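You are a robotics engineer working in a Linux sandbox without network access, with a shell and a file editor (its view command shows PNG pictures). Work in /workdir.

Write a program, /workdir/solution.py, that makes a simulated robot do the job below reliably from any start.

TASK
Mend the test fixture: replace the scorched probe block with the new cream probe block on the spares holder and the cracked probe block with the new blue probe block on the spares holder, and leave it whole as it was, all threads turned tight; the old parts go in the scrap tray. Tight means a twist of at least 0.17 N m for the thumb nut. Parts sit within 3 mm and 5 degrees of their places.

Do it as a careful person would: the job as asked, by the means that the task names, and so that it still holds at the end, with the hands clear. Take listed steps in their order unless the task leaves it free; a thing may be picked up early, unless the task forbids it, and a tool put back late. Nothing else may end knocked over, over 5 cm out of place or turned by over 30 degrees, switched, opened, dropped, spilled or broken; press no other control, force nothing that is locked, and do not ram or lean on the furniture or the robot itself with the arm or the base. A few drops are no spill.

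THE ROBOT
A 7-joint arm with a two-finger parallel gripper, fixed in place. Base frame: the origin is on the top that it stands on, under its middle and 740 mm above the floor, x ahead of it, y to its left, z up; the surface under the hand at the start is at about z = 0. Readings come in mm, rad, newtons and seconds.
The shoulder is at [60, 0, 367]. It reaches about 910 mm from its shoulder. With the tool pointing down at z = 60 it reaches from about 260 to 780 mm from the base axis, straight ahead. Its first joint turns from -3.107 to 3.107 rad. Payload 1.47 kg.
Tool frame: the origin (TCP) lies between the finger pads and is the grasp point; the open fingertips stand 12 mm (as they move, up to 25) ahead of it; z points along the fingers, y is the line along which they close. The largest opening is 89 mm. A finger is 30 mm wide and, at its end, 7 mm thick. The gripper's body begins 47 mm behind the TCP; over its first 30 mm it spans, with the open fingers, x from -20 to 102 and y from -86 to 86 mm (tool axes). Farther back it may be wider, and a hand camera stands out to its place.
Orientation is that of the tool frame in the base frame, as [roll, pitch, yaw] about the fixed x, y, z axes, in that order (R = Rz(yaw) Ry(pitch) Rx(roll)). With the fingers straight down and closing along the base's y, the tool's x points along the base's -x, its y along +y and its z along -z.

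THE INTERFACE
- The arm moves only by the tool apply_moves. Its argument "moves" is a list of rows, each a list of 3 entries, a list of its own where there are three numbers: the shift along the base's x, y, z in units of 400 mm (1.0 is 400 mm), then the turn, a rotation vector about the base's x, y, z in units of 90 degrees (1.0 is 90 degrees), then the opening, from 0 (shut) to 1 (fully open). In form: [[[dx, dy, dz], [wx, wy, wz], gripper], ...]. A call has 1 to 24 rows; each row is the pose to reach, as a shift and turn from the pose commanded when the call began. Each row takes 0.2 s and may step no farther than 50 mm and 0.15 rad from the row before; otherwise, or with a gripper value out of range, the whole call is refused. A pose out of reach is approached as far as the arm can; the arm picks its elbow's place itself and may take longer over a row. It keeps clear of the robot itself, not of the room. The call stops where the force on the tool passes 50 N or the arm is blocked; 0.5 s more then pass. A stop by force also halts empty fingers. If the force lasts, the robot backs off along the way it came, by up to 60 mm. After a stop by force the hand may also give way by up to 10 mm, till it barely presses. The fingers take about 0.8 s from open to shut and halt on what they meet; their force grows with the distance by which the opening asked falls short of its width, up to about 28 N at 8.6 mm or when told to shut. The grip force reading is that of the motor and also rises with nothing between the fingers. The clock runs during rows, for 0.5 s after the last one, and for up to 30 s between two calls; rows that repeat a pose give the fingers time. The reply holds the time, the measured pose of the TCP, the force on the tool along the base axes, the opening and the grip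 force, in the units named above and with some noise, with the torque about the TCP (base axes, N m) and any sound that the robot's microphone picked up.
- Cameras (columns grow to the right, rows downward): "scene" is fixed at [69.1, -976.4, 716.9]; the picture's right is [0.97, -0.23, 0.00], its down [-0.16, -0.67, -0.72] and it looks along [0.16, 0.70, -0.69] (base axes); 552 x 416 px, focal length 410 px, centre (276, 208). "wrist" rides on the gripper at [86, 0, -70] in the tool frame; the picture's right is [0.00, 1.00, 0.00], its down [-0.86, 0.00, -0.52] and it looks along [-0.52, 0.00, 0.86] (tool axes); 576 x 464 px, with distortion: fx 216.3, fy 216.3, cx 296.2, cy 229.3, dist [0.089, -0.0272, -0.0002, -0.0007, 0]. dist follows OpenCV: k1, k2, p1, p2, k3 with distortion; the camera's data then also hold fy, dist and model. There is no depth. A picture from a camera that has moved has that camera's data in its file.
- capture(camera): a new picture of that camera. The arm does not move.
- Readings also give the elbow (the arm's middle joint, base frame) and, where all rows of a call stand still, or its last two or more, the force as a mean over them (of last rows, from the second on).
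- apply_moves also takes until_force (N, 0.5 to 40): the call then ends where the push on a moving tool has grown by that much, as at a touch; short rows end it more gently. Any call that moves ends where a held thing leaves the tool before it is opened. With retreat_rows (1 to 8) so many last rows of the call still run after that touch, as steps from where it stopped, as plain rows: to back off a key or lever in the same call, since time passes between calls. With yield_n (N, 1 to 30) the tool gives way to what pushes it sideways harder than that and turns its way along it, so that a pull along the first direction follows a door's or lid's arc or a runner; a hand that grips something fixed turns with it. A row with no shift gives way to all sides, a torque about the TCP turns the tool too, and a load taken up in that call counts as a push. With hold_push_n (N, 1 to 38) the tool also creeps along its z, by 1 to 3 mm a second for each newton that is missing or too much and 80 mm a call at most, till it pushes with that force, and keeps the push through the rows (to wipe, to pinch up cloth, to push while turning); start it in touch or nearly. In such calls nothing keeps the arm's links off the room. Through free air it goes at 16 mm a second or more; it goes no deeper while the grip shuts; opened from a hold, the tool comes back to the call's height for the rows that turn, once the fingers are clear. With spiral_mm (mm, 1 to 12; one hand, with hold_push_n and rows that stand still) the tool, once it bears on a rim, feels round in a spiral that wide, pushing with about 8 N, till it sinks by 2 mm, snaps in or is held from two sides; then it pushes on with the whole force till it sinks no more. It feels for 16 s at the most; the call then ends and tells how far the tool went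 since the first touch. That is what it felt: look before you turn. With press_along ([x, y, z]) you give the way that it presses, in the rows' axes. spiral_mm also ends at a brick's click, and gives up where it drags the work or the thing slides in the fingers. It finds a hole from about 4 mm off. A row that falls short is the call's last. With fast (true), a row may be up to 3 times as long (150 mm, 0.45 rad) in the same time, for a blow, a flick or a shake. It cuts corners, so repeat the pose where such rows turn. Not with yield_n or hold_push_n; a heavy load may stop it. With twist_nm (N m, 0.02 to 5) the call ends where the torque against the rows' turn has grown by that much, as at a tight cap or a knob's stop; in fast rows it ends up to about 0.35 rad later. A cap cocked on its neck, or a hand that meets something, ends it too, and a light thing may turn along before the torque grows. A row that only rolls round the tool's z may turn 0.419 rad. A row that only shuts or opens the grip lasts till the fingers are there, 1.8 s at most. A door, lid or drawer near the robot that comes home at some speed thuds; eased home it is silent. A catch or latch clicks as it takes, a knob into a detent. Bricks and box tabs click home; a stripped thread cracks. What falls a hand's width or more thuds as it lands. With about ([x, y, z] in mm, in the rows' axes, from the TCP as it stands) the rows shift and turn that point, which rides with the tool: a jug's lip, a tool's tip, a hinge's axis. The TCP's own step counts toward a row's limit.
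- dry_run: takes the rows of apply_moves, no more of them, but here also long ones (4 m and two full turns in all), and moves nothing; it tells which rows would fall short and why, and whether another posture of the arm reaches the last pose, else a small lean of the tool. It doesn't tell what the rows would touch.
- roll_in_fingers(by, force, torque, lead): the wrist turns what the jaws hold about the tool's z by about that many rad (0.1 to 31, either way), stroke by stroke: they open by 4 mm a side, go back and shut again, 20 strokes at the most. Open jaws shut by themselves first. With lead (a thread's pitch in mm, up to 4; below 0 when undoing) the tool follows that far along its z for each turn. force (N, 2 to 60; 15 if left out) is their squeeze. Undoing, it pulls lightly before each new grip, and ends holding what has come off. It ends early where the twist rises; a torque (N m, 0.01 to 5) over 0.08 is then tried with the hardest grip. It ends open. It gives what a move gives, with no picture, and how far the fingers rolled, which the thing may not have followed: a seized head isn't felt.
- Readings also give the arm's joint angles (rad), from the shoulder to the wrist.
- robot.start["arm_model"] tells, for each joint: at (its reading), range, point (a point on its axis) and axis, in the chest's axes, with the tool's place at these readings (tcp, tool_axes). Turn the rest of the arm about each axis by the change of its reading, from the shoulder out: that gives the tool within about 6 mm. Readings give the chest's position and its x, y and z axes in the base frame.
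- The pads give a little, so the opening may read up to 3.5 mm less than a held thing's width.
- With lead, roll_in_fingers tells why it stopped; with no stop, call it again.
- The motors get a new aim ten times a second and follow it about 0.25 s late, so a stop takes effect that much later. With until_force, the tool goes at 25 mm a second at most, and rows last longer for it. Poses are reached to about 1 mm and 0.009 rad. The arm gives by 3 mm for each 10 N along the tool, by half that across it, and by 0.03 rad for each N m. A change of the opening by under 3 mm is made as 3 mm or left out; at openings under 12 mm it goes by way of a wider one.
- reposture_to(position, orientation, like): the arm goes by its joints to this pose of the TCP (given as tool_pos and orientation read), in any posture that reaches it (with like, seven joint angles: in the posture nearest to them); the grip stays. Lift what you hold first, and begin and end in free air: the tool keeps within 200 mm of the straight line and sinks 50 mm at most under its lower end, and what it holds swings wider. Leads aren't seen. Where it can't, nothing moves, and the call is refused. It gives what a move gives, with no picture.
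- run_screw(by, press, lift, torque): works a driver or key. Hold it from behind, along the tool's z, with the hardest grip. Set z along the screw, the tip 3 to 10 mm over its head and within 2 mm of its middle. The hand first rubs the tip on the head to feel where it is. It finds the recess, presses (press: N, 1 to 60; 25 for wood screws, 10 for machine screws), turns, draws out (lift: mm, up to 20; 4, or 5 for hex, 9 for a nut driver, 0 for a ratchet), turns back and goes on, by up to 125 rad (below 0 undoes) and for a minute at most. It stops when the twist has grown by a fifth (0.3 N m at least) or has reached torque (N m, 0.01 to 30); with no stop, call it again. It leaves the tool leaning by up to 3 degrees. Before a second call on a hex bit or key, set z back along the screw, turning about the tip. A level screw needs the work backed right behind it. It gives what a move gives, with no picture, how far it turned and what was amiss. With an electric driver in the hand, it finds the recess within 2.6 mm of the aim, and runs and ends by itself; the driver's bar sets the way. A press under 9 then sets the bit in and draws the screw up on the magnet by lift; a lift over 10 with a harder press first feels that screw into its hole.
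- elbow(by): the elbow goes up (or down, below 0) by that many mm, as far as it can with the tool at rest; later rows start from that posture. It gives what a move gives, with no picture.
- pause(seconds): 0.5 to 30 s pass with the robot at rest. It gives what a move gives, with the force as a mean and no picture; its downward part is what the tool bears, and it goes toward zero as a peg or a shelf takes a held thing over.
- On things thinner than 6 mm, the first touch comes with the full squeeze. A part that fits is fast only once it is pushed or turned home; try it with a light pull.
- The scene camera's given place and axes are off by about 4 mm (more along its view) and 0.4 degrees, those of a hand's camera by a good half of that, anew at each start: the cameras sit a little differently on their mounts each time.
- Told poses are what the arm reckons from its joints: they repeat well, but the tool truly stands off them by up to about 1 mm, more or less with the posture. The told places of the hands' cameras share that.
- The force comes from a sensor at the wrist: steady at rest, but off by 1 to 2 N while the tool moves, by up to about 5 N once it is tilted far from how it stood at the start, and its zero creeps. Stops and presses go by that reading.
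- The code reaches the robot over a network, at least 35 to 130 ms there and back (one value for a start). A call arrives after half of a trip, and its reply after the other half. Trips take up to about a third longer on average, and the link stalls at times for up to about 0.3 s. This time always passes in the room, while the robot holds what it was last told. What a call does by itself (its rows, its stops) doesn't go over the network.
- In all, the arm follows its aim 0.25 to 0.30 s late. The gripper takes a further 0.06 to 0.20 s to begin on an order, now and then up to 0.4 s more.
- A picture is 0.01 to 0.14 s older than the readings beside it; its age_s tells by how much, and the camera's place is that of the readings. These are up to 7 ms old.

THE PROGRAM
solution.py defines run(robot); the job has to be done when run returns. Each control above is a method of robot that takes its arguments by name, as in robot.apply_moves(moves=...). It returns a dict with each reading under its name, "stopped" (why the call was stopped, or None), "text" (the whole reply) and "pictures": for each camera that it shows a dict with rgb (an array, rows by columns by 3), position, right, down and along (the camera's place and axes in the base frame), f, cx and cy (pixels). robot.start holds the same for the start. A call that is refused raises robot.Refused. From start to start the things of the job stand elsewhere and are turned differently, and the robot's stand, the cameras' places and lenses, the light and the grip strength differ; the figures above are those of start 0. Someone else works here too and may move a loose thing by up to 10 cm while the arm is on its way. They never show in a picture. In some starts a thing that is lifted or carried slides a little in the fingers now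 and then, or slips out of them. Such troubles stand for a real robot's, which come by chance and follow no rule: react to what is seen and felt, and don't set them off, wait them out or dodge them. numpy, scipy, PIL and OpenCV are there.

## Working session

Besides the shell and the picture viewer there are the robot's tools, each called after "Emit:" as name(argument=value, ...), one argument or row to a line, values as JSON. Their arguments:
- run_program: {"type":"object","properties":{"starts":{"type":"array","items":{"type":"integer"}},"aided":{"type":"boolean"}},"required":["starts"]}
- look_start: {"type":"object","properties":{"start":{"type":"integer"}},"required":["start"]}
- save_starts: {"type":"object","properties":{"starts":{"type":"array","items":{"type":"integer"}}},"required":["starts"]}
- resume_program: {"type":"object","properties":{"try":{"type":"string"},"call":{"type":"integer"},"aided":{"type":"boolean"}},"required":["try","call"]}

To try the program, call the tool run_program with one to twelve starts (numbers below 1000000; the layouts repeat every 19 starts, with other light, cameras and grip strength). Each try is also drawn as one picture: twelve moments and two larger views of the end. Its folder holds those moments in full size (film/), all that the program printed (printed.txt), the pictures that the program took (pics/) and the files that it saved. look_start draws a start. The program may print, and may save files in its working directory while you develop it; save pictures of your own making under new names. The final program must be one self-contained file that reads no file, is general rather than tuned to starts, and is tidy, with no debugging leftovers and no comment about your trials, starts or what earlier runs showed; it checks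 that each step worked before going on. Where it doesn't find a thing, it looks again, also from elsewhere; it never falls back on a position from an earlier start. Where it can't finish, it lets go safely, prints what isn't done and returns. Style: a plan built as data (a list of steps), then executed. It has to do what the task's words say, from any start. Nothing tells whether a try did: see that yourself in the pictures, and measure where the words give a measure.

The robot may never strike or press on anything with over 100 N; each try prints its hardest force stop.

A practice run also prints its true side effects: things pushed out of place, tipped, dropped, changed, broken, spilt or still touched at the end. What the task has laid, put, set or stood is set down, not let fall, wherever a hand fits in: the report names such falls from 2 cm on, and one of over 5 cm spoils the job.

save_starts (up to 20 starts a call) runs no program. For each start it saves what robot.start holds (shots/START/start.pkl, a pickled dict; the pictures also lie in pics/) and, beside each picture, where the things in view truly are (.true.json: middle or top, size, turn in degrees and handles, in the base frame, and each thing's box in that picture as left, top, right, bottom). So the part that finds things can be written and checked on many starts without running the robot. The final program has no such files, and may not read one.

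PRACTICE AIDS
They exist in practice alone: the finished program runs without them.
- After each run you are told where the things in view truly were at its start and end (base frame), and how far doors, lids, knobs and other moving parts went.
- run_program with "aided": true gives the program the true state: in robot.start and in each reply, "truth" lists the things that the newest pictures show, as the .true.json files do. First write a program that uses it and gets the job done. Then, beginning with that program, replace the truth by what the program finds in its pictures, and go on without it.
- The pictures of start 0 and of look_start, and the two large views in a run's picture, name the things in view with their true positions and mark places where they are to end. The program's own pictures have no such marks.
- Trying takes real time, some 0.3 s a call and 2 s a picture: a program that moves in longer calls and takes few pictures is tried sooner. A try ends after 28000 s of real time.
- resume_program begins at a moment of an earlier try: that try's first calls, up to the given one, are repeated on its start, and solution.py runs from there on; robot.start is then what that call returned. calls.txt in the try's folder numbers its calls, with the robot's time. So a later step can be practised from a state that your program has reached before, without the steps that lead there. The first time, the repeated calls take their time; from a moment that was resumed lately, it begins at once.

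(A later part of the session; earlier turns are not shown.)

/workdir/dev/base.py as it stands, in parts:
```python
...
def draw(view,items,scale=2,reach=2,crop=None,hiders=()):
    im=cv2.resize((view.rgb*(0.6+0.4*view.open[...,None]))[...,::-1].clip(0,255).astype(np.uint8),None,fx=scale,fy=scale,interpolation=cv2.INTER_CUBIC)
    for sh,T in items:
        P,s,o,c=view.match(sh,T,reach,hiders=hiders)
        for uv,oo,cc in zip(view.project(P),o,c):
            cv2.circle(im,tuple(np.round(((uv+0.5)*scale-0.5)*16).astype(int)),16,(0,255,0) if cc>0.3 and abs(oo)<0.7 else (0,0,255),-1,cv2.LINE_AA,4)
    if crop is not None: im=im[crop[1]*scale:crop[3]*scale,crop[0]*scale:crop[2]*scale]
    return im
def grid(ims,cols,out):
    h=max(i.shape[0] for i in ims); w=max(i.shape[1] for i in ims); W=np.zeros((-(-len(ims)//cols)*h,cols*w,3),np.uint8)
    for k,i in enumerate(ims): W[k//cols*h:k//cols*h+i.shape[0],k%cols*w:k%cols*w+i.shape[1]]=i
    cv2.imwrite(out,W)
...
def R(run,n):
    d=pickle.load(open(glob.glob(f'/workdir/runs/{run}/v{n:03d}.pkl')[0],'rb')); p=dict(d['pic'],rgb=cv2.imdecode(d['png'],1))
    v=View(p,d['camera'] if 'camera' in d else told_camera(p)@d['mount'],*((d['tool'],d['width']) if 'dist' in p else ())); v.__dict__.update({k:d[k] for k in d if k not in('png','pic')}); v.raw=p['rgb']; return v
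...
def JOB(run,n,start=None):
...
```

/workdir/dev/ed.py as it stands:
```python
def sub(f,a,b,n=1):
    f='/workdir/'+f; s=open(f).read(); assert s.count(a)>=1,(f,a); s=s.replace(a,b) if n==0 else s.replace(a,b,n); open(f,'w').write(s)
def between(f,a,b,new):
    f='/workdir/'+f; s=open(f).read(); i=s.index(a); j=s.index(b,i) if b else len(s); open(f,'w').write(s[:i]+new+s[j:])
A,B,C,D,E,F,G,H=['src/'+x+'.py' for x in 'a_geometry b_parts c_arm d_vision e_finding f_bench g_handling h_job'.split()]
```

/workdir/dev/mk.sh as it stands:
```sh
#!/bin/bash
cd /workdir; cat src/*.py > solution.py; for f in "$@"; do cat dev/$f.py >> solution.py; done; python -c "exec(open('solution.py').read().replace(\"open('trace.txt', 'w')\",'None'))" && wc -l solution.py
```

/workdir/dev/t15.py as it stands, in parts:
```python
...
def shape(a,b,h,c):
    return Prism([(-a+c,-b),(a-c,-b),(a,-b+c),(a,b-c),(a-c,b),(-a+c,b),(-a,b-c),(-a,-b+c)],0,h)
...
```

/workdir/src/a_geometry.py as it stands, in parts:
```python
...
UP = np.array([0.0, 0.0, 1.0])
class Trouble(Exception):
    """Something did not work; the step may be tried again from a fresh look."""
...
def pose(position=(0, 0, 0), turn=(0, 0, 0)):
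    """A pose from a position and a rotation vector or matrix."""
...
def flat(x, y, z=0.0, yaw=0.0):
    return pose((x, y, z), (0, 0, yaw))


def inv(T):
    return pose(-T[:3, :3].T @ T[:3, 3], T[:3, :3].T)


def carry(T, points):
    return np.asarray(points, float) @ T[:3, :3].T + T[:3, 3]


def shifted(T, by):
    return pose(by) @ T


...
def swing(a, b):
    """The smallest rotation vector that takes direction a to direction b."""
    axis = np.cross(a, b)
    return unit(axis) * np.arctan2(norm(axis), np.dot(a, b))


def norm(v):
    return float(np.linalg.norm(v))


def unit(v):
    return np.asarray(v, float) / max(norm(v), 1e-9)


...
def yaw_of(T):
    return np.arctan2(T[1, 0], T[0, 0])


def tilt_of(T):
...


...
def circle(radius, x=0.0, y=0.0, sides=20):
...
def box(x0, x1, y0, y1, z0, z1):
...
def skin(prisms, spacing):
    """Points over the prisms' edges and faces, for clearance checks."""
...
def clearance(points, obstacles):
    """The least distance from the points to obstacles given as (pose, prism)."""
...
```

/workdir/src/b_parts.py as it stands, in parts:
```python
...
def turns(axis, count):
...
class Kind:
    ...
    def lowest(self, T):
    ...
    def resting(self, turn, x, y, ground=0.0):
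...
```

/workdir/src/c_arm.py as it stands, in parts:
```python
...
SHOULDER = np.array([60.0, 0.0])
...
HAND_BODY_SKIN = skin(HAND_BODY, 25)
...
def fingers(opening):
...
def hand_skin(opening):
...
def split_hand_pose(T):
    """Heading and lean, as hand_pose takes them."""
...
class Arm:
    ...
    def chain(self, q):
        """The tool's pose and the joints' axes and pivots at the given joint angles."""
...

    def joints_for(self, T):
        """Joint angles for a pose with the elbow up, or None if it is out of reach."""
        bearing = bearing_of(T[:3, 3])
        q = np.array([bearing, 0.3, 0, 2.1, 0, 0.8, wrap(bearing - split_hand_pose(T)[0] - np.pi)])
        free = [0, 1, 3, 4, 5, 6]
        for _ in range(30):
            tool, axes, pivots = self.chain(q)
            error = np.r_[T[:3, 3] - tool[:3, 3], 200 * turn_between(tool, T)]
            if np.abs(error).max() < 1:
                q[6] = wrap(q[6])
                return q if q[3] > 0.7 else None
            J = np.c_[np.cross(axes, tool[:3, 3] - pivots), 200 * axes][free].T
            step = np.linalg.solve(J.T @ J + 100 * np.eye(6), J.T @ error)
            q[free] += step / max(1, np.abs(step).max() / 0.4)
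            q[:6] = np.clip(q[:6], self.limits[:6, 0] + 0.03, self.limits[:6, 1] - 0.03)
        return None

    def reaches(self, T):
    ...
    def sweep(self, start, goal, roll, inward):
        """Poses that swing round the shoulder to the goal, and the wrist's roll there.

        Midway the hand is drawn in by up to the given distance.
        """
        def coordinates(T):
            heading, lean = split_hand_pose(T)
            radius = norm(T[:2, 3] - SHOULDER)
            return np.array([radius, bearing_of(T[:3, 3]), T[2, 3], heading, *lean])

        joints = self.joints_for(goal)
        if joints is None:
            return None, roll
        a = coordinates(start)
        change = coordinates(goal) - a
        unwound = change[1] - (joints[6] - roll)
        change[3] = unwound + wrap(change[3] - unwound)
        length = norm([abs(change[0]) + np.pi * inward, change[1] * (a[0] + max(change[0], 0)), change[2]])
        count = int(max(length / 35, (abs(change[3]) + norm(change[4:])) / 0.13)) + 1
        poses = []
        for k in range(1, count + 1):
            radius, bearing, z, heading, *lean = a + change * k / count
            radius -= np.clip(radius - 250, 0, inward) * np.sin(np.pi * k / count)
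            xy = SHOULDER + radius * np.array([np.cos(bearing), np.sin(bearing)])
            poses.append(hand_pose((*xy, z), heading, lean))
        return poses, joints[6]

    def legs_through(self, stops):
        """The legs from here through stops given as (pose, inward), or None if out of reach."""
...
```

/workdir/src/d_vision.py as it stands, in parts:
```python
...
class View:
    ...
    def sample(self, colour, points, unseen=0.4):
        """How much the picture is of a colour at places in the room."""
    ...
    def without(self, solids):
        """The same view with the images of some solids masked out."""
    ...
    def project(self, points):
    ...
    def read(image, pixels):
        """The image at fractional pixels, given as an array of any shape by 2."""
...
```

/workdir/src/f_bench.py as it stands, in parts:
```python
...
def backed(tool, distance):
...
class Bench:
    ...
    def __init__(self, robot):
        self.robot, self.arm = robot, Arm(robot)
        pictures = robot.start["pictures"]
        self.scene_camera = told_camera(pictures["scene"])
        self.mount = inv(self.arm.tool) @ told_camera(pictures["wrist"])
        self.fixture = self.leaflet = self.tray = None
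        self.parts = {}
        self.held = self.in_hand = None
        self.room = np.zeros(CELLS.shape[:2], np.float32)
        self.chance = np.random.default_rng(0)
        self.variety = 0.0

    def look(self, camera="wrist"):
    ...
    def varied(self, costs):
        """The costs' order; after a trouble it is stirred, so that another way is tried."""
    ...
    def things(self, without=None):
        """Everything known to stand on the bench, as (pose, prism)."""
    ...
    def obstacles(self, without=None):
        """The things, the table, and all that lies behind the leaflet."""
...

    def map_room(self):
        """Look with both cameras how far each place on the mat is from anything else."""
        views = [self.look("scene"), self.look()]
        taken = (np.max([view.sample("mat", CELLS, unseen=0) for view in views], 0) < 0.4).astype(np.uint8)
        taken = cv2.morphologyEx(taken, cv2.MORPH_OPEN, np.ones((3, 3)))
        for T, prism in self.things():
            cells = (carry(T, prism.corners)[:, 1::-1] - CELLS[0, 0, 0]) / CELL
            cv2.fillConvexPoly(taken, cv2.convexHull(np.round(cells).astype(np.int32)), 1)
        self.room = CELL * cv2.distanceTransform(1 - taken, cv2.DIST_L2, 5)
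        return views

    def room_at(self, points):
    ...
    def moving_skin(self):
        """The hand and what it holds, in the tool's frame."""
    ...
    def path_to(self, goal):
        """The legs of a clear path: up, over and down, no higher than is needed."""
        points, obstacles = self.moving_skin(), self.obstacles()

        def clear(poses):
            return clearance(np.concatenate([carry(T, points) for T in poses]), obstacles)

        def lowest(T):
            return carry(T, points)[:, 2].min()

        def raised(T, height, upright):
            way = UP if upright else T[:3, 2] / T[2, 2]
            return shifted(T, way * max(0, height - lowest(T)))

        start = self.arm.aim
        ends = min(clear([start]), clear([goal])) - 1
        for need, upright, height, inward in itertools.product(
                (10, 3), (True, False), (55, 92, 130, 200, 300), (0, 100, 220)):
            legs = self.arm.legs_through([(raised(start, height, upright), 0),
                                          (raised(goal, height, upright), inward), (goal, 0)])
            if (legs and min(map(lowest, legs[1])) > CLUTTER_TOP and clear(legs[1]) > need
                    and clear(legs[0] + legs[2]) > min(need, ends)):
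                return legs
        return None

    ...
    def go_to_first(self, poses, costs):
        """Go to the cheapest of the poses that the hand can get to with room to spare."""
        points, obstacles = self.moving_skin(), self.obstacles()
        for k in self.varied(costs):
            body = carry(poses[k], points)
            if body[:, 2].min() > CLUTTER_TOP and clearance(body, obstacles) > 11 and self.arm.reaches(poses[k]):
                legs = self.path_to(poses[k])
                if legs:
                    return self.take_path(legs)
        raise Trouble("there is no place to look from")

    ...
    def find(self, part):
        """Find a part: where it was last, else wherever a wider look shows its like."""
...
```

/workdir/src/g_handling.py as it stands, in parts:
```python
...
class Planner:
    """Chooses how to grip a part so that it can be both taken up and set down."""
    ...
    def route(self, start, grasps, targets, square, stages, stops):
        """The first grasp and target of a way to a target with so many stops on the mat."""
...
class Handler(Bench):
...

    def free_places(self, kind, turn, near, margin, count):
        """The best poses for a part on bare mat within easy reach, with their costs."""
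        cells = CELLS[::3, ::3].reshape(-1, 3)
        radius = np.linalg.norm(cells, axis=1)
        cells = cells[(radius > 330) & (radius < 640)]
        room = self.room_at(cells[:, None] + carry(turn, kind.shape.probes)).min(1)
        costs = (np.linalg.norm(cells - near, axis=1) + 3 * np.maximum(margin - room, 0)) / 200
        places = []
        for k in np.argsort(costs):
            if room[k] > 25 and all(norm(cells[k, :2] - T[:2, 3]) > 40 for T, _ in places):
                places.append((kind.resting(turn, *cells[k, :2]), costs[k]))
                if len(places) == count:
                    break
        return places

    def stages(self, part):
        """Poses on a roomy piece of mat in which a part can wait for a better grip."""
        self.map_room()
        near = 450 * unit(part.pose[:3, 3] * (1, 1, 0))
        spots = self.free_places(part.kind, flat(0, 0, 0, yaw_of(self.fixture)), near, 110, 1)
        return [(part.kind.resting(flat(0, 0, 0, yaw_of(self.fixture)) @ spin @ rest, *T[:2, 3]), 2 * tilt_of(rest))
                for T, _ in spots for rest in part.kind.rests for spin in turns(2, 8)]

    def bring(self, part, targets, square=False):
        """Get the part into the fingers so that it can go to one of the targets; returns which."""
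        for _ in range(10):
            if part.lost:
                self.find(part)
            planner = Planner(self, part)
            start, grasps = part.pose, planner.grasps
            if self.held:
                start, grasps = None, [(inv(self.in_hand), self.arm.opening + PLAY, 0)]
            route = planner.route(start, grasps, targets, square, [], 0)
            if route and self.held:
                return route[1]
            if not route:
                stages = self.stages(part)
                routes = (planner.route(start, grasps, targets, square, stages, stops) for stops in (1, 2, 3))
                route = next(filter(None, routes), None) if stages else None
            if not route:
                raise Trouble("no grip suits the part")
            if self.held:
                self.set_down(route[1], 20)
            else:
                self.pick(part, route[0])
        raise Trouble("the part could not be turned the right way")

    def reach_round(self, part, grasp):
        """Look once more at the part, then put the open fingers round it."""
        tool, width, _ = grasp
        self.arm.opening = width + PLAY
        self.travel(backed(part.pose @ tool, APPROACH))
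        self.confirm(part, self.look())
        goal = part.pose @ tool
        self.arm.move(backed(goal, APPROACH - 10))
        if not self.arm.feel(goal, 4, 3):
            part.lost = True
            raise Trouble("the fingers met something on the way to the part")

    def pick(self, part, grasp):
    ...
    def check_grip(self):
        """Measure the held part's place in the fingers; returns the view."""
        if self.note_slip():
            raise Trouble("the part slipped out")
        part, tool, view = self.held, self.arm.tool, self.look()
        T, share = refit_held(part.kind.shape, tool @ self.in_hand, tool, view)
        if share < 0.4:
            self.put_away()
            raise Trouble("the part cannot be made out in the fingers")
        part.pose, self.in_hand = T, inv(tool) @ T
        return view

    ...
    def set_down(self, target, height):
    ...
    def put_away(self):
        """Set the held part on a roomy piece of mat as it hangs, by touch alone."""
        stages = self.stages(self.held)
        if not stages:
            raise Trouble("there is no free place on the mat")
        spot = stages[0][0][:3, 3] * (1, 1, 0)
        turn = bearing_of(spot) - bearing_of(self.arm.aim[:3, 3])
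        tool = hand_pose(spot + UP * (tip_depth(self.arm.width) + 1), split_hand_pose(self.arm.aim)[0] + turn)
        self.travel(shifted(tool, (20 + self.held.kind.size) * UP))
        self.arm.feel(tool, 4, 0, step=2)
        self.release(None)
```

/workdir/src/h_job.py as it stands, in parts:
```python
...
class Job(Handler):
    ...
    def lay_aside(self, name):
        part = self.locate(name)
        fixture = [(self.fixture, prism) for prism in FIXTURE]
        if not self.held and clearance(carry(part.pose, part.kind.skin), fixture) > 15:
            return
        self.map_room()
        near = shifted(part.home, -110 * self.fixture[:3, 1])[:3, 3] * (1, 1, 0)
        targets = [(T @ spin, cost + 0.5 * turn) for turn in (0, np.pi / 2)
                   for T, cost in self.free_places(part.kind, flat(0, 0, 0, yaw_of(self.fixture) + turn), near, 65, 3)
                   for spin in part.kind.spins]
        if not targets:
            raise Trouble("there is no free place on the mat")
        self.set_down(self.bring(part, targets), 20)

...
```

```bash
cd /workdir; cat > dev/t17.py <<'EOF'
exec(open('/workdir/dev/base.py').read())
j,v=JOB('015_start18',50)
p=j.parts['new cream block']; j.arm.opening=34
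vs=[R('015_start18',n) for n in (50,51)]
it=iter(vs*10); j.look=lambda c='wrist': next(it)
st=j.stages(p); print(len(st), st[0][0][:3,3])
pl=Planner(j,p)
tg=[(p.home@s,0) for s in p.kind.spins]
def why(tool,width):
    points = np.r_[hand_skin(width + PLAY), skin(fingers(width), 8)]
    body, arm = carry(tool, HAND_BODY_SKIN), j.arm
    away = [shifted(tool, APPROACH * UP), backed(tool, APPROACH)]
    return [int(x) for x in (body[:, 2].min() > 6 , clearance(carry(tool, points), pl.obstacles) > pl.margin
                , clearance(body, pl.obstacles) > 6
                , np.all((body[:, 2] > CLUTTER_TOP) | (j.room_at(body) > 0))
                , all(clearance(carry(T, points), pl.obstacles) > 4 for T in away)
                , all(arm.reaches(T) for T in away + [tool]))]
for T,c in st[8:16]:
    print('stage',T[:3,2])
    for g in pl.grasps:
        t=T@g[0]; lean=np.degrees(np.arccos(-t[2,2]))
        if g[1]==44 and g[0][2,2]<-0.4 and lean<62 and abs(norm(g[0][:3,3])-28.2)<0.1: print('  lean',round(lean), g[0][:3,2], t[:3,0], why(t,44))
im=cv2.applyColorMap(np.clip(j.room*2,0,255).astype(np.uint8),cv2.COLORMAP_JET); im[j.room==0]=0
c=((st[0][0][:2,3][::-1]+900)/5).astype(int); cv2.circle(im,tuple(c),3,(255,255,255),-1)
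grid([cv2.resize(im,None,fx=1.3,fy=1.3)]+[x.raw[...,::-1] for x in vs],3,'/workdir/pics/a.png')
EOF
python dev/t17.py
```

```text
48 [ 405. -270.   11.]
stage [-0. -1.  0.]
  lean 30 [ 0.87  0.   -0.5 ] [0.   0.87 0.5 ] [1, 1, 1, 1, 1, 1]
  lean 45 [ 0.71  0.   -0.71] [0.   0.71 0.71] [1, 1, 1, 0, 1, 1]
  lean 60 [ 0.5   0.   -0.87] [0.   0.5  0.87] [1, 0, 0, 0, 0, 1]
  lean 60 [ 0.5  -0.   -0.87] [-0.   -0.5  -0.87] [0, 0, 0, 0, 0, 1]
  lean 45 [ 0.71 -0.   -0.71] [-0.   -0.71 -0.71] [0, 0, 0, 0, 1, 1]
  lean 30 [ 0.87 -0.   -0.5 ] [-0.   -0.87 -0.5 ] [1, 1, 1, 1, 1, 1]
stage [ 0.7  -0.71  0.  ]
  lean 30 [ 0.87  0.   -0.5 ] [-0.61  0.61  0.5 ] [1, 1, 1, 1, 1, 0]
  lean 45 [ 0.71  0.   -0.71] [-0.5   0.5   0.71] [1, 0, 0, 0, 0, 0]
  lean 60 [ 0.5   0.   -0.87] [-0.35  0.35  0.87] [1, 0, 0, 0, 0, 0]
  lean 60 [ 0.5  -0.   -0.87] [ 0.35 -0.35 -0.87] [0, 0, 0, 0, 0, 0]
  lean 45 [ 0.71 -0.   -0.71] [ 0.5  -0.5  -0.71] [0, 0, 0, 0, 0, 1]
  lean 30 [ 0.87 -0.   -0.5 ] [ 0.61 -0.61 -0.5 ] [1, 0, 0, 0, 0, 1]
stage [ 1. -0.  0.]
  lean 30 [ 0.87  0.   -0.5 ] [-0.87  0.    0.5 ] [1, 0, 0, 1, 0, 1]
  lean 45 [ 0.71  0.   -0.71] [-0.71  0.    0.71] [1, 0, 0, 0, 0, 1]
  lean 60 [ 0.5   0.   -0.87] [-0.5   0.    0.87] [1, 0, 0, 0, 0, 0]
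  lean 60 [ 0.5  -0.   -0.87] [ 0.5  -0.   -0.87] [0, 0, 0, 0, 0, 0]
  lean 45 [ 0.71 -0.   -0.71] [ 0.71 -0.   -0.71] [0, 0, 0, 0, 0, 1]
  lean 30 [ 0.87 -0.   -0.5 ] [ 0.87 -0.   -0.5 ] [1, 0, 0, 0, 0, 1]
stage [0.71 0.7  0.  ]
  lean 30 [ 0.87  0.   -0.5 ] [-0.61 -0.61  0.5 ] [1, 1, 1, 1, 1, 1]
  lean 45 [ 0.71  0.   -0.71] [-0.5  -0.5   0.71] [1, 1, 0, 0, 0, 1]
  lean 60 [ 0.5   0.   -0.87] [-0.35 -0.35  0.87] [1, 0, 0, 0, 0, 1]
  lean 60 [ 0.5  -0.   -0.87] [ 0.35  0.35 -0.87] [0, 0, 0, 0, 0, 1]
  lean 45 [ 0.71 -0.   -0.71] [ 0.5   0.5  -0.71] [0, 0, 0, 0, 0, 1]
  lean 30 [ 0.87 -0.   -0.5 ] [ 0.61  0.61 -0.5 ] [1, 1, 1, 0, 1, 1]
stage [0. 1. 0.]
  lean 30 [ 0.87  0.   -0.5 ] [-0.   -0.87  0.5 ] [1, 1, 1, 1, 1, 1]
  lean 45 [ 0.71  0.   -0.71] [-0.   -0.71  0.71] [1, 1, 1, 0, 1, 1]
  lean 60 [ 0.5   0.   -0.87] [-0.   -0.5   0.87] [1, 1, 0, 0, 1, 0]
  lean 60 [ 0.5  -0.   -0.87] [ 0.    0.5  -0.87] [0, 0, 0, 0, 0, 1]
  lean 45 [ 0.71 -0.   -0.71] [ 0.    0.71 -0.71] [0, 0, 0, 0, 0, 1]
  lean 30 [ 0.87 -0.   -0.5 ] [ 0.    0.87 -0.5 ] [1, 0, 0, 0, 1, 1]
stage [-0.7   0.71  0.  ]
  lean 30 [ 0.87  0.   -0.5 ] [ 0.61 -0.61  0.5 ] [1, 1, 1, 1, 1, 1]
  lean 45 [ 0.71  0.   -0.71] [ 0.5  -0.5   0.71] [1, 1, 1, 0, 1, 1]
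  lean 60 [ 0.5   0.   -0.87] [ 0.35 -0.35  0.87] [1, 1, 1, 0, 1, 0]
  lean 60 [ 0.5  -0.   -0.87] [-0.35  0.35 -0.87] [0, 0, 0, 0, 0, 0]
  lean 45 [ 0.71 -0.   -0.71] [-0.5   0.5  -0.71] [0, 0, 0, 0, 1, 0]
  lean 30 [ 0.87 -0.   -0.5 ] [-0.61  0.61 -0.5 ] [1, 1, 1, 0, 1, 0]
stage [-1.  0.  0.]
  lean 30 [ 0.87  0.   -0.5 ] [ 0.87 -0.    0.5 ] [1, 1, 1, 1, 1, 1]
  lean 45 [ 0.71  0.   -0.71] [ 0.71 -0.    0.71] [1, 1, 1, 0, 1, 0]
  lean 60 [ 0.5   0.   -0.87] [ 0.5  -0.    0.87] [1, 1, 1, 0, 1, 0]
  lean 60 [ 0.5  -0.   -0.87] [-0.5   0.   -0.87] [0, 0, 0, 0, 0, 1]
  lean 45 [ 0.71 -0.   -0.71] [-0.71  0.   -0.71] [0, 0, 0, 0, 1, 1]
  lean 30 [ 0.87 -0.   -0.5 ] [-0.87  0.   -0.5 ] [1, 1, 1, 0, 1, 1]
stage [-0.71 -0.7   0.  ]
  lean 30 [ 0.87  0.   -0.5 ] [0.61 0.61 0.5 ] [1, 1, 1, 1, 1, 1]
  lean 45 [ 0.71  0.   -0.71] [0.5  0.5  0.71] [1, 1, 0, 0, 1, 1]
  lean 60 [ 0.5   0.   -0.87] [0.35 0.35 0.87] [1, 0, 0, 0, 0, 1]
  lean 60 [ 0.5  -0.   -0.87] [-0.35 -0.35 -0.87] [0, 0, 0, 0, 0, 1]
  lean 45 [ 0.71 -0.   -0.71] [-0.5  -0.5  -0.71] [0, 0, 0, 0, 0, 1]
  lean 30 [ 0.87 -0.   -0.5 ] [-0.61 -0.61 -0.5 ] [1, 0, 0, 0, 0, 1]
```

View /workdir/pics/a.png

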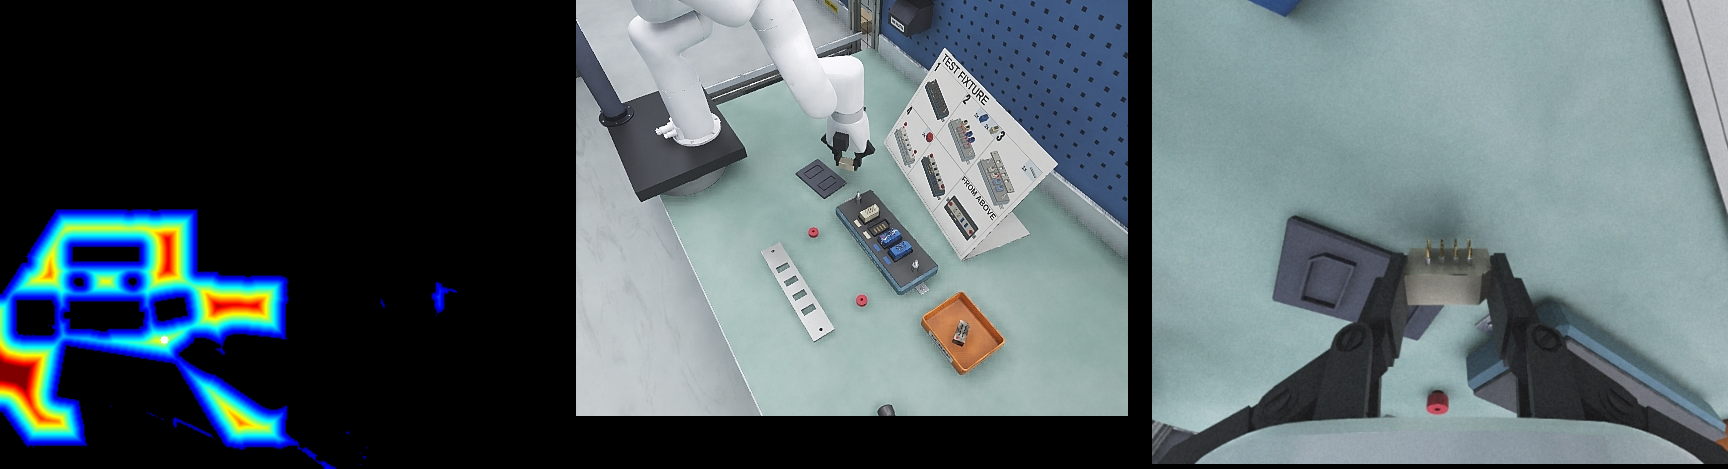

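```bash
cd /workdir; grep -n "no place to look" runs/01[345]*/trace.txt | head; for r in 015_start0 015_start1; do echo $r; grep -n "Trouble\|Done" runs/$r/trace.txt | cut -c1-140| head -40; done
```

```text
runs/015_start0/trace.txt:470:[711 p75] Trouble (put the cracked block in the scrap tray): there is no place to look from
runs/015_start0/trace.txt:473:[743 p76] Trouble (put the cracked block in the scrap tray): there is no place to look from
runs/015_start0/trace.txt:476:[775 p77] Trouble (put the cracked block in the scrap tray): there is no place to look from
runs/015_start0/trace.txt:479:[806 p78] Trouble (put the cracked block in the scrap tray): there is no place to look from
runs/015_start0/trace.txt:481:[838 p78] Could not withdraw: there is no place to look from
015_start0
2:[0 p2] Done: look over the bench
5:[31 p7] Done: measure the fixture
20:[51 p12] Done: find the new cream block
35:[85 p18] Done: find the new blue block
46:[277 p20] Done: unscrew the first thumb nut
52:[294 p24] Done: lay the first thumb nut aside
61:[468 p26] Done: unscrew the second thumb nut
67:[495 p30] Done: lay the second thumb nut aside
79:[520 p36] Done: lay the guide plate aside
80:[530 p38] Done: tell the damaged blocks from the sound ones
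94:[569 p47] Trouble (put the scorched block in the scrap tray): the tray has moved
103:[592 p50] Done: put the scorched block in the scrap tray
116:[618 p54] Done: fit the new cream block
203:[627 p59] Trouble (put the cracked block in the scrap tray): no grip suits the part
291:[650 p64] Trouble (put the cracked block in the scrap tray): no grip suits the part
379:[673 p69] Trouble (put the cracked block in the scrap tray): no grip suits the part
467:[697 p74] Trouble (put the cracked block in the scrap tray): no grip suits the part
470:[711 p75] Trouble (put the cracked block in the scrap tray): there is no place to look from
473:[743 p76] Trouble (put the cracked block in the scrap tray): there is no place to look from
476:[775 p77] Trouble (put the cracked block in the scrap tray): there is no place to look from
479:[806 p78] Trouble (put the cracked block in the scrap tray): there is no place to look from
015_start1
2:[0 p2] Done: look over the bench
6:[31 p7] Done: measure the fixture
20:[45 p12] Done: find the new cream block
35:[62 p17] Done: find the new blue block
44:[239 p19] Done: unscrew the first thumb nut
51:[266 p23] Done: lay the first thumb nut aside
61:[457 p25] Done: unscrew the second thumb nut
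67:[483 p29] Done: lay the second thumb nut aside
79:[507 p35] Done: lay the guide plate aside
80:[517 p37] Done: tell the damaged blocks from the sound ones
97:[563 p45] Done: put the scorched block in the scrap tray
124:[614 p55] Done: fit the new cream block
138:[657 p62] Trouble (put the cracked block in the scrap tray): the part met something before it was down
145:[670 p64] Trouble (put the cracked block in the scrap tray): the part met something before it was down
152:[684 p66] Trouble (put the cracked block in the scrap tray): the part met something before it was down
159:[698 p68] Trouble (put the cracked block in the scrap tray): the part met something before it was down
166:[712 p70] Trouble (put the cracked block in the scrap tray): the part met something before it was down
173:[726 p72] Trouble (put the cracked block in the scrap tray): the part met something before it was down
180:[740 p74] Trouble (put the cracked block in the scrap tray): the part met something before it was down
187:[754 p76] Trouble (put the cracked block in the scrap tray): the part met something before it was down
```

```bash
cd /workdir; sed -n '464,474p' runs/015_start0/trace.txt | cut -c1-200; cat > dev/t18.py <<'EOF'
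exec(open('/workdir/dev/base.py').read())
j,v=JOB('015_start0',75)
print(v.tool, np.degrees(norm(split_hand_pose(v.tool)[1])), j.arm.joints, j.arm.joints_for(v.tool))
pts,obs=j.moving_skin(),j.obstacles()
print('clear',clearance(carry(v.tool,pts),obs), carry(v.tool,pts)[:,2].min())
for dz in (0,10,30,60,100,200):
    for T in (shifted(v.tool,dz*UP),backed(v.tool,dz)): print(dz, j.arm.joints_for(T) is not None, round(clearance(carry(T,pts),obs)),end=' | ')
    print()
grid([R('015_start0',n).raw[...,::-1] for n in (74,75,76)],3,'/workdir/pics/a.png')
EOF
python dev/t18.py
```

```text
[697 p74] route stops 1 None 
[697 p74] route stops 2 None 
[697 p74] route stops 3 None (3.7s)
[697 p74] Trouble (put the cracked block in the scrap tray): no grip suits the part
[709 p74] call pause {'seconds': 1} z 137.7 w 88.8 j [-1.19, 1.201, -0.223, 0.686, 0.192, 1.567, -0.291] None {} 
[711 p75] find_tray [278.  -12.4  -0. ] yaw -90.4 tilt 0.0 
[711 p75] Trouble (put the cracked block in the scrap tray): there is no place to look from
[743 p75] call pause {'seconds': 1} z 167.8 w 88.8 j [-1.196, 1.173, -0.223, 0.651, 0.188, 1.628, -0.288] None {} 
[743 p76] find_tray [277.9 -12.5  -0. ] yaw -90.4 tilt 0.0 
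[743 p76] Trouble (put the cracked block in the scrap tray): there is no place to look from
[775 p76] call pause {'seconds': 1} z 167.8 w 88.8 j [-1.196, 1.173, -0.223, 0.651, 0.188, 1.628, -0.288] None {} 
[[   0.49   -0.87   -0.09  247.6 ]
 [  -0.82   -0.49    0.28 -612.9 ]
 [  -0.29   -0.06   -0.96  167.5 ]
 [   0.      0.      0.      1.  ]] 17.09967781926745 [-1.2   1.17 -0.22  0.65  0.19  1.63 -0.29] None
clear 106.65507800311283 148.31018850949982
0 False 107 | 0 False 107 | 
10 False 107 | 10 False 110 | 
30 False 116 | 30 False 116 | 
60 False 138 | 60 False 140 | 
100 False 176 | 100 False 174 | 
200 False 271 | 200 False 252 | 
```

View /workdir/pics/a.png

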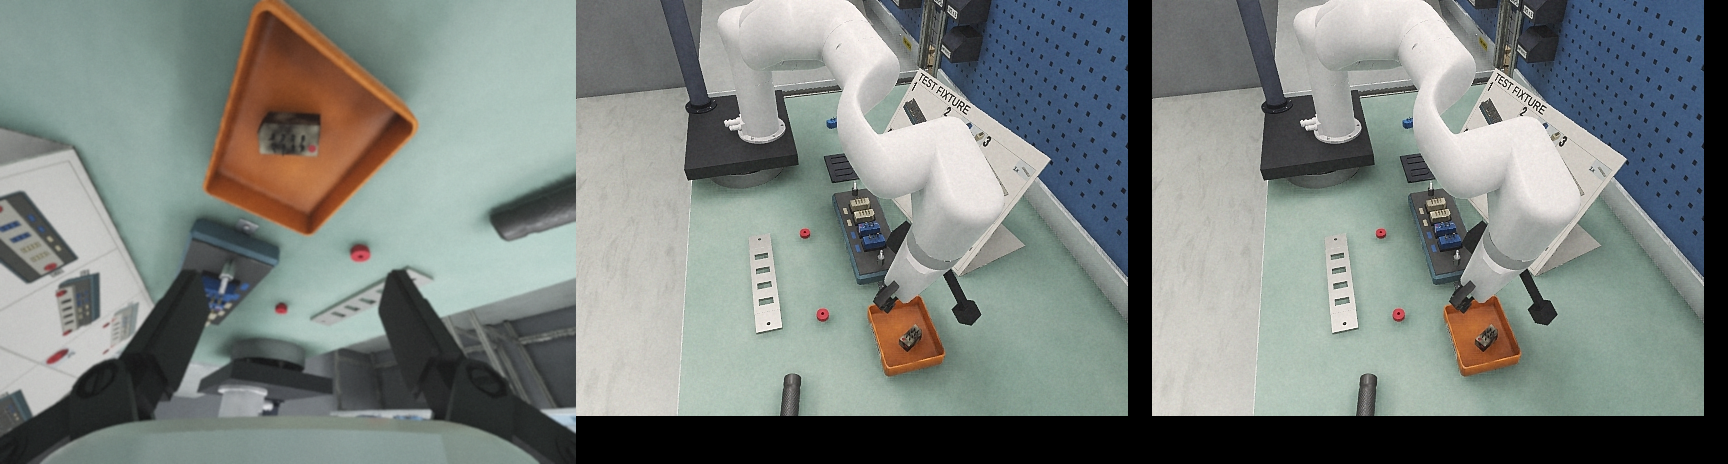

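```bash
cd /workdir; cat > /tmp/e.py <<'EOF'
exec(open('/workdir/dev/ed.py').read())
sub(C,'''    def joints_for(self, T):''','''    def links(self):
        """The arm as stout bars between its joints, as (pose, prism)."""
        tool, _, pivots = self.chain(self.joints)
        ends = np.r_[pivots[1::2], [tool[:3, 3]]]
        return [(pose(a, swing(UP, b - a)), box(-90, 90, -90, 90, -70, norm(b - a) + 40))
                for a, b in zip(ends, ends[1:])]

    def joints_for(self, T):''')
sub(C,'''        joints = self.joints_for(goal)
        if joints is None:
            return None, roll
        a = coordinates(start)''','''        if np.allclose(start, goal):
            return [goal], roll
        joints = self.joints_for(goal)
        if joints is None:
            return None, roll
        a = coordinates(start)''')
sub(F,'''        self.room = np.zeros(CELLS.shape[:2], np.float32)
''','''        self.bare = np.zeros(CELLS.shape[:2], bool)
        self.room = np.zeros(CELLS.shape[:2], np.float32)
''')
between(F,'    def map_room(self):','        for T, prism in self.things():\n            cells','''    def map_room(self):
        """Look with both cameras where the mat is bare; what they cannot see stays as last seen."""
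        views = [self.look("scene"), self.look()]
        for view in (views[0].without(self.things() + self.arm.links()), views[1].without(self.things())):
            self.bare &= view.read(view.open, view.project(CELLS)) < 0.9
        for view in views:
            self.bare |= view.sample("mat", CELLS, unseen=0) > 0.4
        taken = cv2.morphologyEx((~self.bare).astype(np.uint8), cv2.MORPH_OPEN, np.ones((3, 3)))
''')
between(F,'        def raised(T, height, upright):','            if (legs and min','''        def raised(T, height, way):
            toward_shoulder = unit([*(SHOULDER - T[:2, 3]), 0])
            ways = UP, T[:3, 2] / T[2, 2], UP + 0.5 * toward_shoulder
            return shifted(T, ways[way] * max(0, height - lowest(T)))

        start = self.arm.aim
        ends = min(clear([start]), clear([goal])) - 1
        for need, way, height, inward in itertools.product(
                (10, 3), range(3), (55, 92, 130, 200, 300), (0, 100, 220)):
            legs = self.arm.legs_through([(raised(start, height, way), 0),
                                          (raised(goal, height, way), inward), (goal, 0)])
''')
sub(G,'''(np.linalg.norm(cells - near, axis=1) + 3 * np.maximum(margin - room, 0)) / 200''','''np.linalg.norm(cells - near, axis=1) / 200 + (np.maximum(margin - room, 0) / 40) ** 2''')
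sub(G,'for k in np.argsort(costs):','for k in self.varied(costs):')
sub(G,'near, 110, 1)','near, 120, 1)')
sub(G,'''        for _ in range(10):
            if part.lost:''','''        stages = []
        for _ in range(10):
            if part.lost:''')
sub(G,'''                stages = self.stages(part)
                routes''','''                stages = stages or self.stages(part)
                routes''')
sub(G,'if share < 0.4:','if share < 0.35 and not part.damaged:')
EOF
python /tmp/e.py; cat > dev/t17.py <<'EOF'
exec(open('/workdir/dev/base.py').read())
import os
run=sys.argv[1]; N=int(sys.argv[2])
ims=[]; bare=None
for n in range(1,N):
    if 'dist' in R(run,n).__dict__ and R(run,n).dist.any(): continue
    v=R(run,n); v2=R(run,n+1)
    j,_=JOB(run,n)
    if bare is not None: j.bare=bare
    it=iter([v,v2]); j.look=lambda c='wrist': next(it)
    t=time.time(); j.map_room(); bare=j.bare
    im=cv2.applyColorMap(np.clip(j.room*2,0,255).astype(np.uint8),cv2.COLORMAP_JET); im[j.room==0]=0; ims.append(im); last=v,j
    print(n,round(time.time()-t,2),end='; ')
v,j=last
m=v.without(j.things()+j.arm.links())
grid(ims[:1]+ims[-4:]+[cv2.resize(draw(m,[],1),None,fx=0.8,fy=0.8)],3,'/workdir/pics/a.png')
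j,_=JOB(run,N-2); j.bare=bare; it=iter([v,v2]*9); j.look=lambda c='wrist': next(it)
p=j.parts['new cream block']; j.arm.opening=34; st=j.stages(p); print(st[0][0][:3,3]); pl=Planner(j,p)
t=time.time(); print(pl.route(None,[(inv(j.in_hand),44,0)],[(p.home,0)],False,st,1),time.time()-t)
EOF
python dev/t17.py 015_start18 52
```

```text
1 0.07; 9 0.06; 14 0.06; 20 0.05; 26 0.05; 30 0.06; 38 0.05; 46 0.06; 50 0.05; [330. -30.  11.]
None 1.4065477848052979
```

View /workdir/pics/a.png

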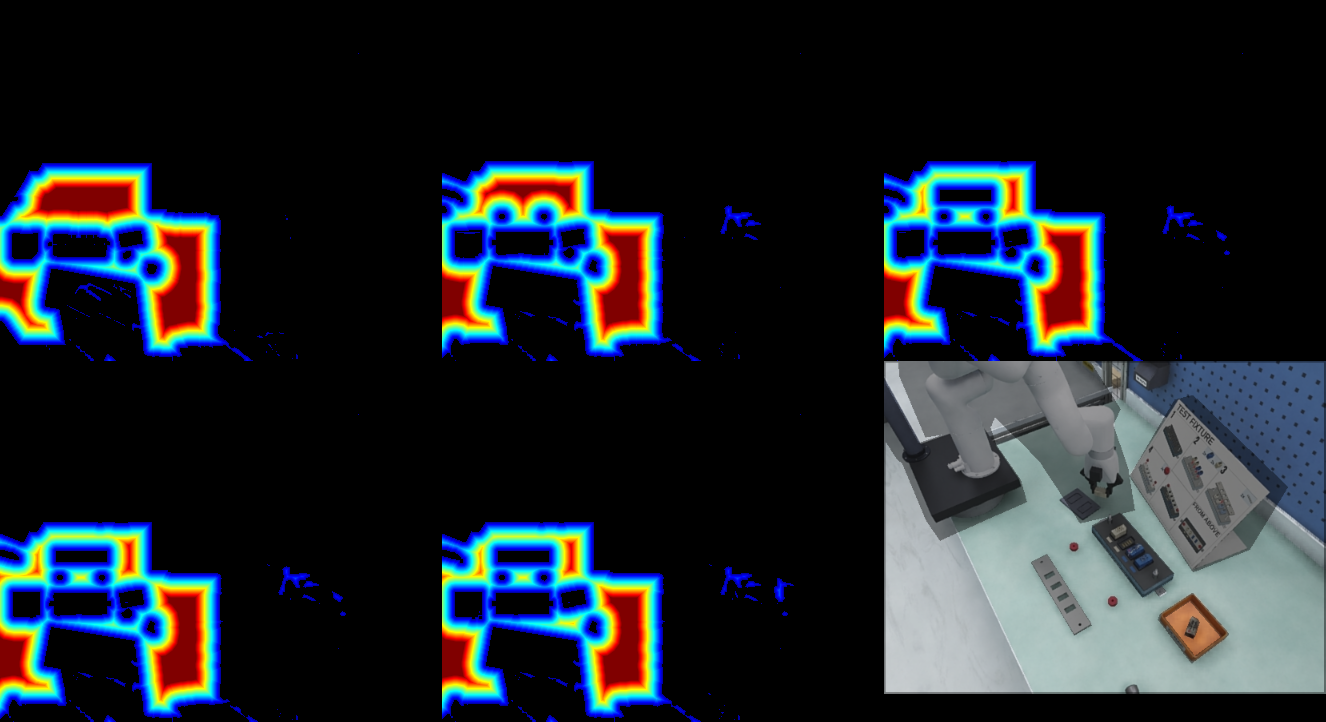

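```bash
cd /workdir; cat >> dev/t17.py <<'EOF'
t=time.time(); print(pl.route(None,[(inv(j.in_hand),44,0)],[(p.home,0)],False,st,2),time.time()-t)
def why(tool,width):
    points = np.r_[hand_skin(width + PLAY), skin(fingers(width), 8)]
    body, arm = carry(tool, HAND_BODY_SKIN), j.arm
    away = [shifted(tool, APPROACH * UP), backed(tool, APPROACH)]
    return [int(x) for x in (body[:, 2].min() > 6 , clearance(carry(tool, points), pl.obstacles) > pl.margin
                , clearance(body, pl.obstacles) > 6
                , np.all((body[:, 2] > CLUTTER_TOP) | (j.room_at(body) > 0))
                , all(clearance(carry(T, points), pl.obstacles) > 4 for T in away)
                , all(arm.reaches(T) for T in away + [tool]))]
for T,c in st[8:16]:
    print('stage',T[:3,2])
    for g in pl.grasps:
        t=T@g[0]; lean=np.degrees(np.arccos(-t[2,2]))
        if g[1]==44 and g[0][2,2]<-0.6 and lean<62 and t[2,0]>0 and abs(norm(g[0][:3,3])-28.2)<0.1: print('  lean',round(lean), g[0][:3,2], t[:3,0], why(t,44), why(p.home@g[0],44))
EOF
python dev/t17.py 015_start18 52
```

```text
1 0.06; 9 0.06; 14 0.06; 20 0.06; 26 0.05; 30 0.05; 38 0.05; 46 0.05; 50 0.06; [330. -30.  11.]
None 1.415677547454834
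None 1.1058094501495361
stage [-0. -1.  0.]
  lean 45 [ 0.71  0.   -0.71] [0.   0.71 0.71] [1, 1, 1, 1, 1, 0] [1, 0, 0, 0, 1, 1]
  lean 60 [ 0.5   0.   -0.87] [0.   0.5  0.87] [1, 1, 1, 0, 1, 0] [1, 1, 1, 1, 1, 1]
stage [ 0.7  -0.71  0.  ]
  lean 45 [ 0.71  0.   -0.71] [-0.5   0.5   0.71] [1, 1, 1, 0, 1, 0] [1, 0, 0, 0, 1, 1]
  lean 60 [ 0.5   0.   -0.87] [-0.35  0.35  0.87] [1, 0, 0, 0, 0, 0] [1, 1, 1, 1, 1, 1]
stage [ 1. -0.  0.]
  lean 45 [ 0.71  0.   -0.71] [-0.71  0.    0.71] [1, 1, 1, 1, 1, 0] [1, 0, 0, 0, 1, 1]
  lean 60 [ 0.5   0.   -0.87] [-0.5   0.    0.87] [1, 1, 1, 1, 1, 0] [1, 1, 1, 1, 1, 1]
stage [0.71 0.7  0.  ]
  lean 45 [ 0.71  0.   -0.71] [-0.5  -0.5   0.71] [1, 1, 1, 1, 1, 0] [1, 0, 0, 0, 1, 1]
  lean 60 [ 0.5   0.   -0.87] [-0.35 -0.35  0.87] [1, 1, 1, 1, 1, 0] [1, 1, 1, 1, 1, 1]
stage [0. 1. 0.]
  lean 45 [ 0.71  0.   -0.71] [-0.   -0.71  0.71] [1, 1, 1, 1, 1, 0] [1, 0, 0, 0, 1, 1]
  lean 60 [ 0.5   0.   -0.87] [-0.   -0.5   0.87] [1, 1, 1, 1, 1, 0] [1, 1, 1, 1, 1, 1]
stage [-0.7   0.71  0.  ]
  lean 45 [ 0.71  0.   -0.71] [ 0.5  -0.5   0.71] [1, 1, 1, 1, 1, 0] [1, 0, 0, 0, 1, 1]
  lean 60 [ 0.5   0.   -0.87] [ 0.35 -0.35  0.87] [1, 0, 0, 1, 0, 1] [1, 1, 1, 1, 1, 1]
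stage [-1.  0.  0.]
  lean 45 [ 0.71  0.   -0.71] [ 0.71 -0.    0.71] [1, 0, 0, 1, 0, 0] [1, 0, 0, 0, 1, 1]
  lean 60 [ 0.5   0.   -0.87] [ 0.5  -0.    0.87] [1, 0, 0, 0, 0, 0] [1, 1, 1, 1, 1, 1]
stage [-0.71 -0.7   0.  ]
  lean 45 [ 0.71  0.   -0.71] [0.5  0.5  0.71] [1, 1, 1, 1, 1, 0] [1, 0, 0, 0, 1, 1]
  lean 60 [ 0.5   0.   -0.87] [0.35 0.35 0.87] [1, 1, 0, 1, 1, 0] [1, 1, 1, 1, 1, 1]
```

```bash
cd /workdir; cat > dev/t19.py <<'EOF'
exec(open('/workdir/dev/base.py').read())
j,v=JOB('015_start18',50); a=j.arm
print(a.limits.T)
for lean in (0.52,0.79,1.05):
  for r in (330,400,470,550,630):
    row=[]
    for h in np.arange(8)*np.pi/4:
        # fingers point along h, camera on top
        T=flat(r,0,30,h)@pose(turn=(0,np.pi-lean,0))
        T=T if T[2,0]>0 else T@pose(turn=(0,0,np.pi))
        q=a.joints_for(T)
        row.append('      -      ' if q is None else '%4.1f %3.1f %4.1f'%(q[4],q[5],q[6]))
    print(lean,r,' | '.join(row))
EOF
python dev/t19.py
```

```text
[[-3.05 -2.02 -3.05 -0.05 -3.05 -1.66 -3.05]
 [ 3.05  2.06  3.05  3.16  3.05  3.11  3.05]]
0.52 330  0.0 -1.3  0.0 |  2.2 0.5 -3.1 |  1.2 0.5 -3.0 |  0.5 0.7 -3.0 |  0.0 0.7 -3.1 | -0.5 0.7  3.0 | -1.2 0.5  3.0 | -2.2 0.5  3.1
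0.52 400  0.0 -1.0  0.0 |  2.1 0.5 -2.9 |  1.1 0.6 -2.8 |  0.4 0.8 -2.9 |  0.0 0.9 -3.1 | -0.4 0.8  2.9 | -1.1 0.6  2.8 | -2.1 0.5  2.9
0.52 470  0.0 -0.8  0.0 |  1.9 0.4 -2.7 |  1.0 0.6 -2.6 |  0.4 0.9 -2.8 |  0.0 1.0 -3.1 | -0.4 0.9  2.8 | -1.0 0.6  2.6 | -1.9 0.4  2.7
0.52 550  0.0 -0.5  0.0 |  1.7 0.4 -2.4 |  0.8 0.7 -2.5 |  0.4 1.1 -2.7 |  0.0 1.2 -3.1 | -0.4 1.1  2.7 | -0.8 0.7  2.5 | -1.7 0.4  2.4
0.52 630  0.0 -0.4  0.0 |  1.4 0.4 -2.1 |  0.7 0.8 -2.3 |  0.3 1.3 -2.6 |  0.0 1.5 -3.1 | -0.3 1.3  2.6 | -0.7 0.8  2.3 | -1.4 0.4  2.1
0.79 330       -       |  2.0 0.8  3.0 |  1.1 0.8 -3.1 |  0.4 1.0 -3.0 |  0.0 1.1 -3.1 | -0.4 1.0  3.0 | -1.1 0.8  3.1 | -2.0 0.8 -3.0
0.79 400  0.0 -1.5  0.0 |  2.0 0.8 -3.1 |  1.1 0.9 -2.9 |  0.4 1.1 -2.9 |  0.0 1.2 -3.1 | -0.4 1.1  2.9 | -1.1 0.9  2.9 | -2.0 0.8  3.1
0.79 470  0.0 -1.3  0.0 |  2.0 0.7 -3.0 |  1.0 0.9 -2.8 |  0.4 1.2 -2.9 |  0.0 1.4 -3.1 | -0.4 1.2  2.9 | -1.0 0.9  2.8 | -2.0 0.7  3.0
0.79 550  0.0 -1.0  0.0 |  1.9 0.7 -2.8 |  1.0 1.0 -2.6 |  0.4 1.4 -2.8 |  0.0 1.7 -3.1 | -0.4 1.4  2.8 | -1.0 1.0  2.6 | -1.9 0.7  2.8
0.79 630  0.0 -0.8  0.0 |  1.8 0.6 -2.6 |  0.9 1.1 -2.4 |       -       |       -       |       -       | -0.9 1.1  2.4 | -1.8 0.6  2.6
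1.05 330       -       |  1.8 1.1  2.9 |  1.0 1.1 -3.1 |  0.4 1.3 -3.0 |  0.0 1.4 -3.1 | -0.4 1.3  3.0 | -1.0 1.1  3.1 | -1.8 1.1 -2.9
1.05 400       -       |  1.9 1.1  3.0 |  1.0 1.1 -3.0 |  0.4 1.4 -2.9 |  0.0 1.6 -3.1 | -0.4 1.4  2.9 | -1.0 1.1  3.0 | -1.9 1.1 -3.0
1.05 470       -       |  1.9 1.0 -3.1 |  1.0 1.2 -2.9 |  0.4 1.6 -2.9 |  0.0 1.8 -3.1 | -0.4 1.6  2.9 | -1.0 1.2  2.9 | -1.9 1.0  3.1
1.05 550  0.0 -1.4  0.0 |  1.9 1.0 -3.0 |  1.0 1.3 -2.7 |  0.5 1.8 -2.7 |       -       | -0.5 1.8  2.7 | -1.0 1.3  2.7 | -1.9 1.0  3.0
1.05 630  0.0 -1.2  0.0 |  1.9 0.9 -2.8 |  1.0 1.3 -2.5 |       -       |       -       |       -       | -1.0 1.3  2.5 | -1.9 0.9  2.8
```

```bash
cd /workdir; cat > /tmp/e.py <<'EOF'
exec(open('/workdir/dev/ed.py').read())
between(G,'    def free_places(','    def reach_round(','''    def free_places(self, kind, turn, near, margin, inner=330):
        """The best few poses for a part on bare mat within easy reach, with their costs."""
        cells = CELLS[::3, ::3].reshape(-1, 3)
        radius = np.linalg.norm(cells, axis=1)
        cells = cells[(radius > inner) & (radius < 640)]
        room = self.room_at(cells[:, None] + carry(turn, kind.shape.probes)).min(1)
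        costs = np.linalg.norm(cells - near, axis=1) / 200 + (np.maximum(margin - room, 0) / 40) ** 2
        places = []
        for k in self.varied(costs):
            if room[k] > 25 and all(norm(cells[k, :2] - T[:2, 3]) > 0.7 * margin for T, _ in places):
                places.append((kind.resting(turn, *cells[k, :2]), costs[k]))
                if len(places) == 4:
                    break
        return places

    def stages(self, part):
        """For a few roomy pieces of mat, the poses in which a part can wait there for a better grip.

        The hand can lean far only at some distance from the shoulder.
        """
        self.map_room()
        near, square = 500 * unit(part.pose[:3, 3] * (1, 1, 0)), flat(0, 0, 0, yaw_of(self.fixture))
        return [[(part.kind.resting(square @ spin @ rest, *T[:2, 3]), 2 * tilt_of(rest))
                 for rest in part.kind.rests for spin in turns(2, 8)]
                for T, _ in self.free_places(part.kind, square, near, 120, inner=450)]

    def bring(self, part, targets, square=False):
        """Get the part into the fingers so that it can go to one of the targets; returns which."""
        stages = []
        for _ in range(10):
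            if part.lost:
                self.find(part)
            planner = Planner(self, part)
            start, grasps = part.pose, planner.grasps
            if self.held:
                start, grasps = None, [(inv(self.in_hand), self.arm.opening + PLAY, 0)]
            route = planner.route(start, grasps, targets, square, [], 0)
            if route and self.held:
                return route[1]
            if not route:
                stages = stages or self.stages(part)
                route = next(filter(None, (planner.route(start, grasps, targets, square, stage, stops)
                                           for stops in (1, 2, 3) for stage in stages)), None)
            if not route:
                raise Trouble("no grip suits the part")
            if self.held:
                self.set_down(route[1], 20)
            else:
                self.pick(part, route[0])
        raise Trouble("the part could not be turned the right way")

''')
sub(G,'spot = stages[0][0][:3, 3] * (1, 1, 0)','spot = stages[0][0][0][:3, 3] * (1, 1, 0)')
sub(H,'near, 65, 3)','near, 65)')
EOF
python /tmp/e.py; cat > dev/t17.py <<'EOF'
exec(open('/workdir/dev/base.py').read())
def mapped(run,N):
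    bare=None
    for n in range(1,N):
        v=R(run,n)
        if v.dist.any(): continue
        v2=R(run,n+1)
        j,_=JOB(run,n)
        if bare is not None: j.bare=bare
        it=iter([v,v2]); j.look=lambda c='wrist': next(it)
        j.map_room(); bare=j.bare; last=[v,v2]
    j,_=JOB(run,N); j.bare=bare; it=iter(last*99); j.look=lambda c='wrist': next(it); j.map_room()
    return j
if __name__=='__main__':
  j=mapped('015_start18',50)
  p=j.parts['new cream block']; j.arm.opening=34; st=j.stages(p); print([s[0][0][:3,3] for s in st]); pl=Planner(j,p)
  for n in (1,2):
    for s in st:
      t=time.time(); print(n,pl.route(None,[(inv(j.in_hand),44,0)],[(p.home,0)],False,s,n) is not None,time.time()-t)
EOF
python dev/t17.py
```

```text
[array([585., -90.,  11.]), array([465.,   0.,  11.]), array([555.,   0.,  11.]), array([510.,  75.,  11.])]
1 True 0.4910757541656494
1 True 0.607435941696167
1 False 1.1133697032928467
1 True 0.5351531505584717
2 True 0.004113674163818359
2 True 0.017049789428710938
2 True 0.9814212322235107
2 True 0.003808736801147461
```

```bash
cd /workdir; dev/mk.sh trace
```

```text
1759 solution.py
```

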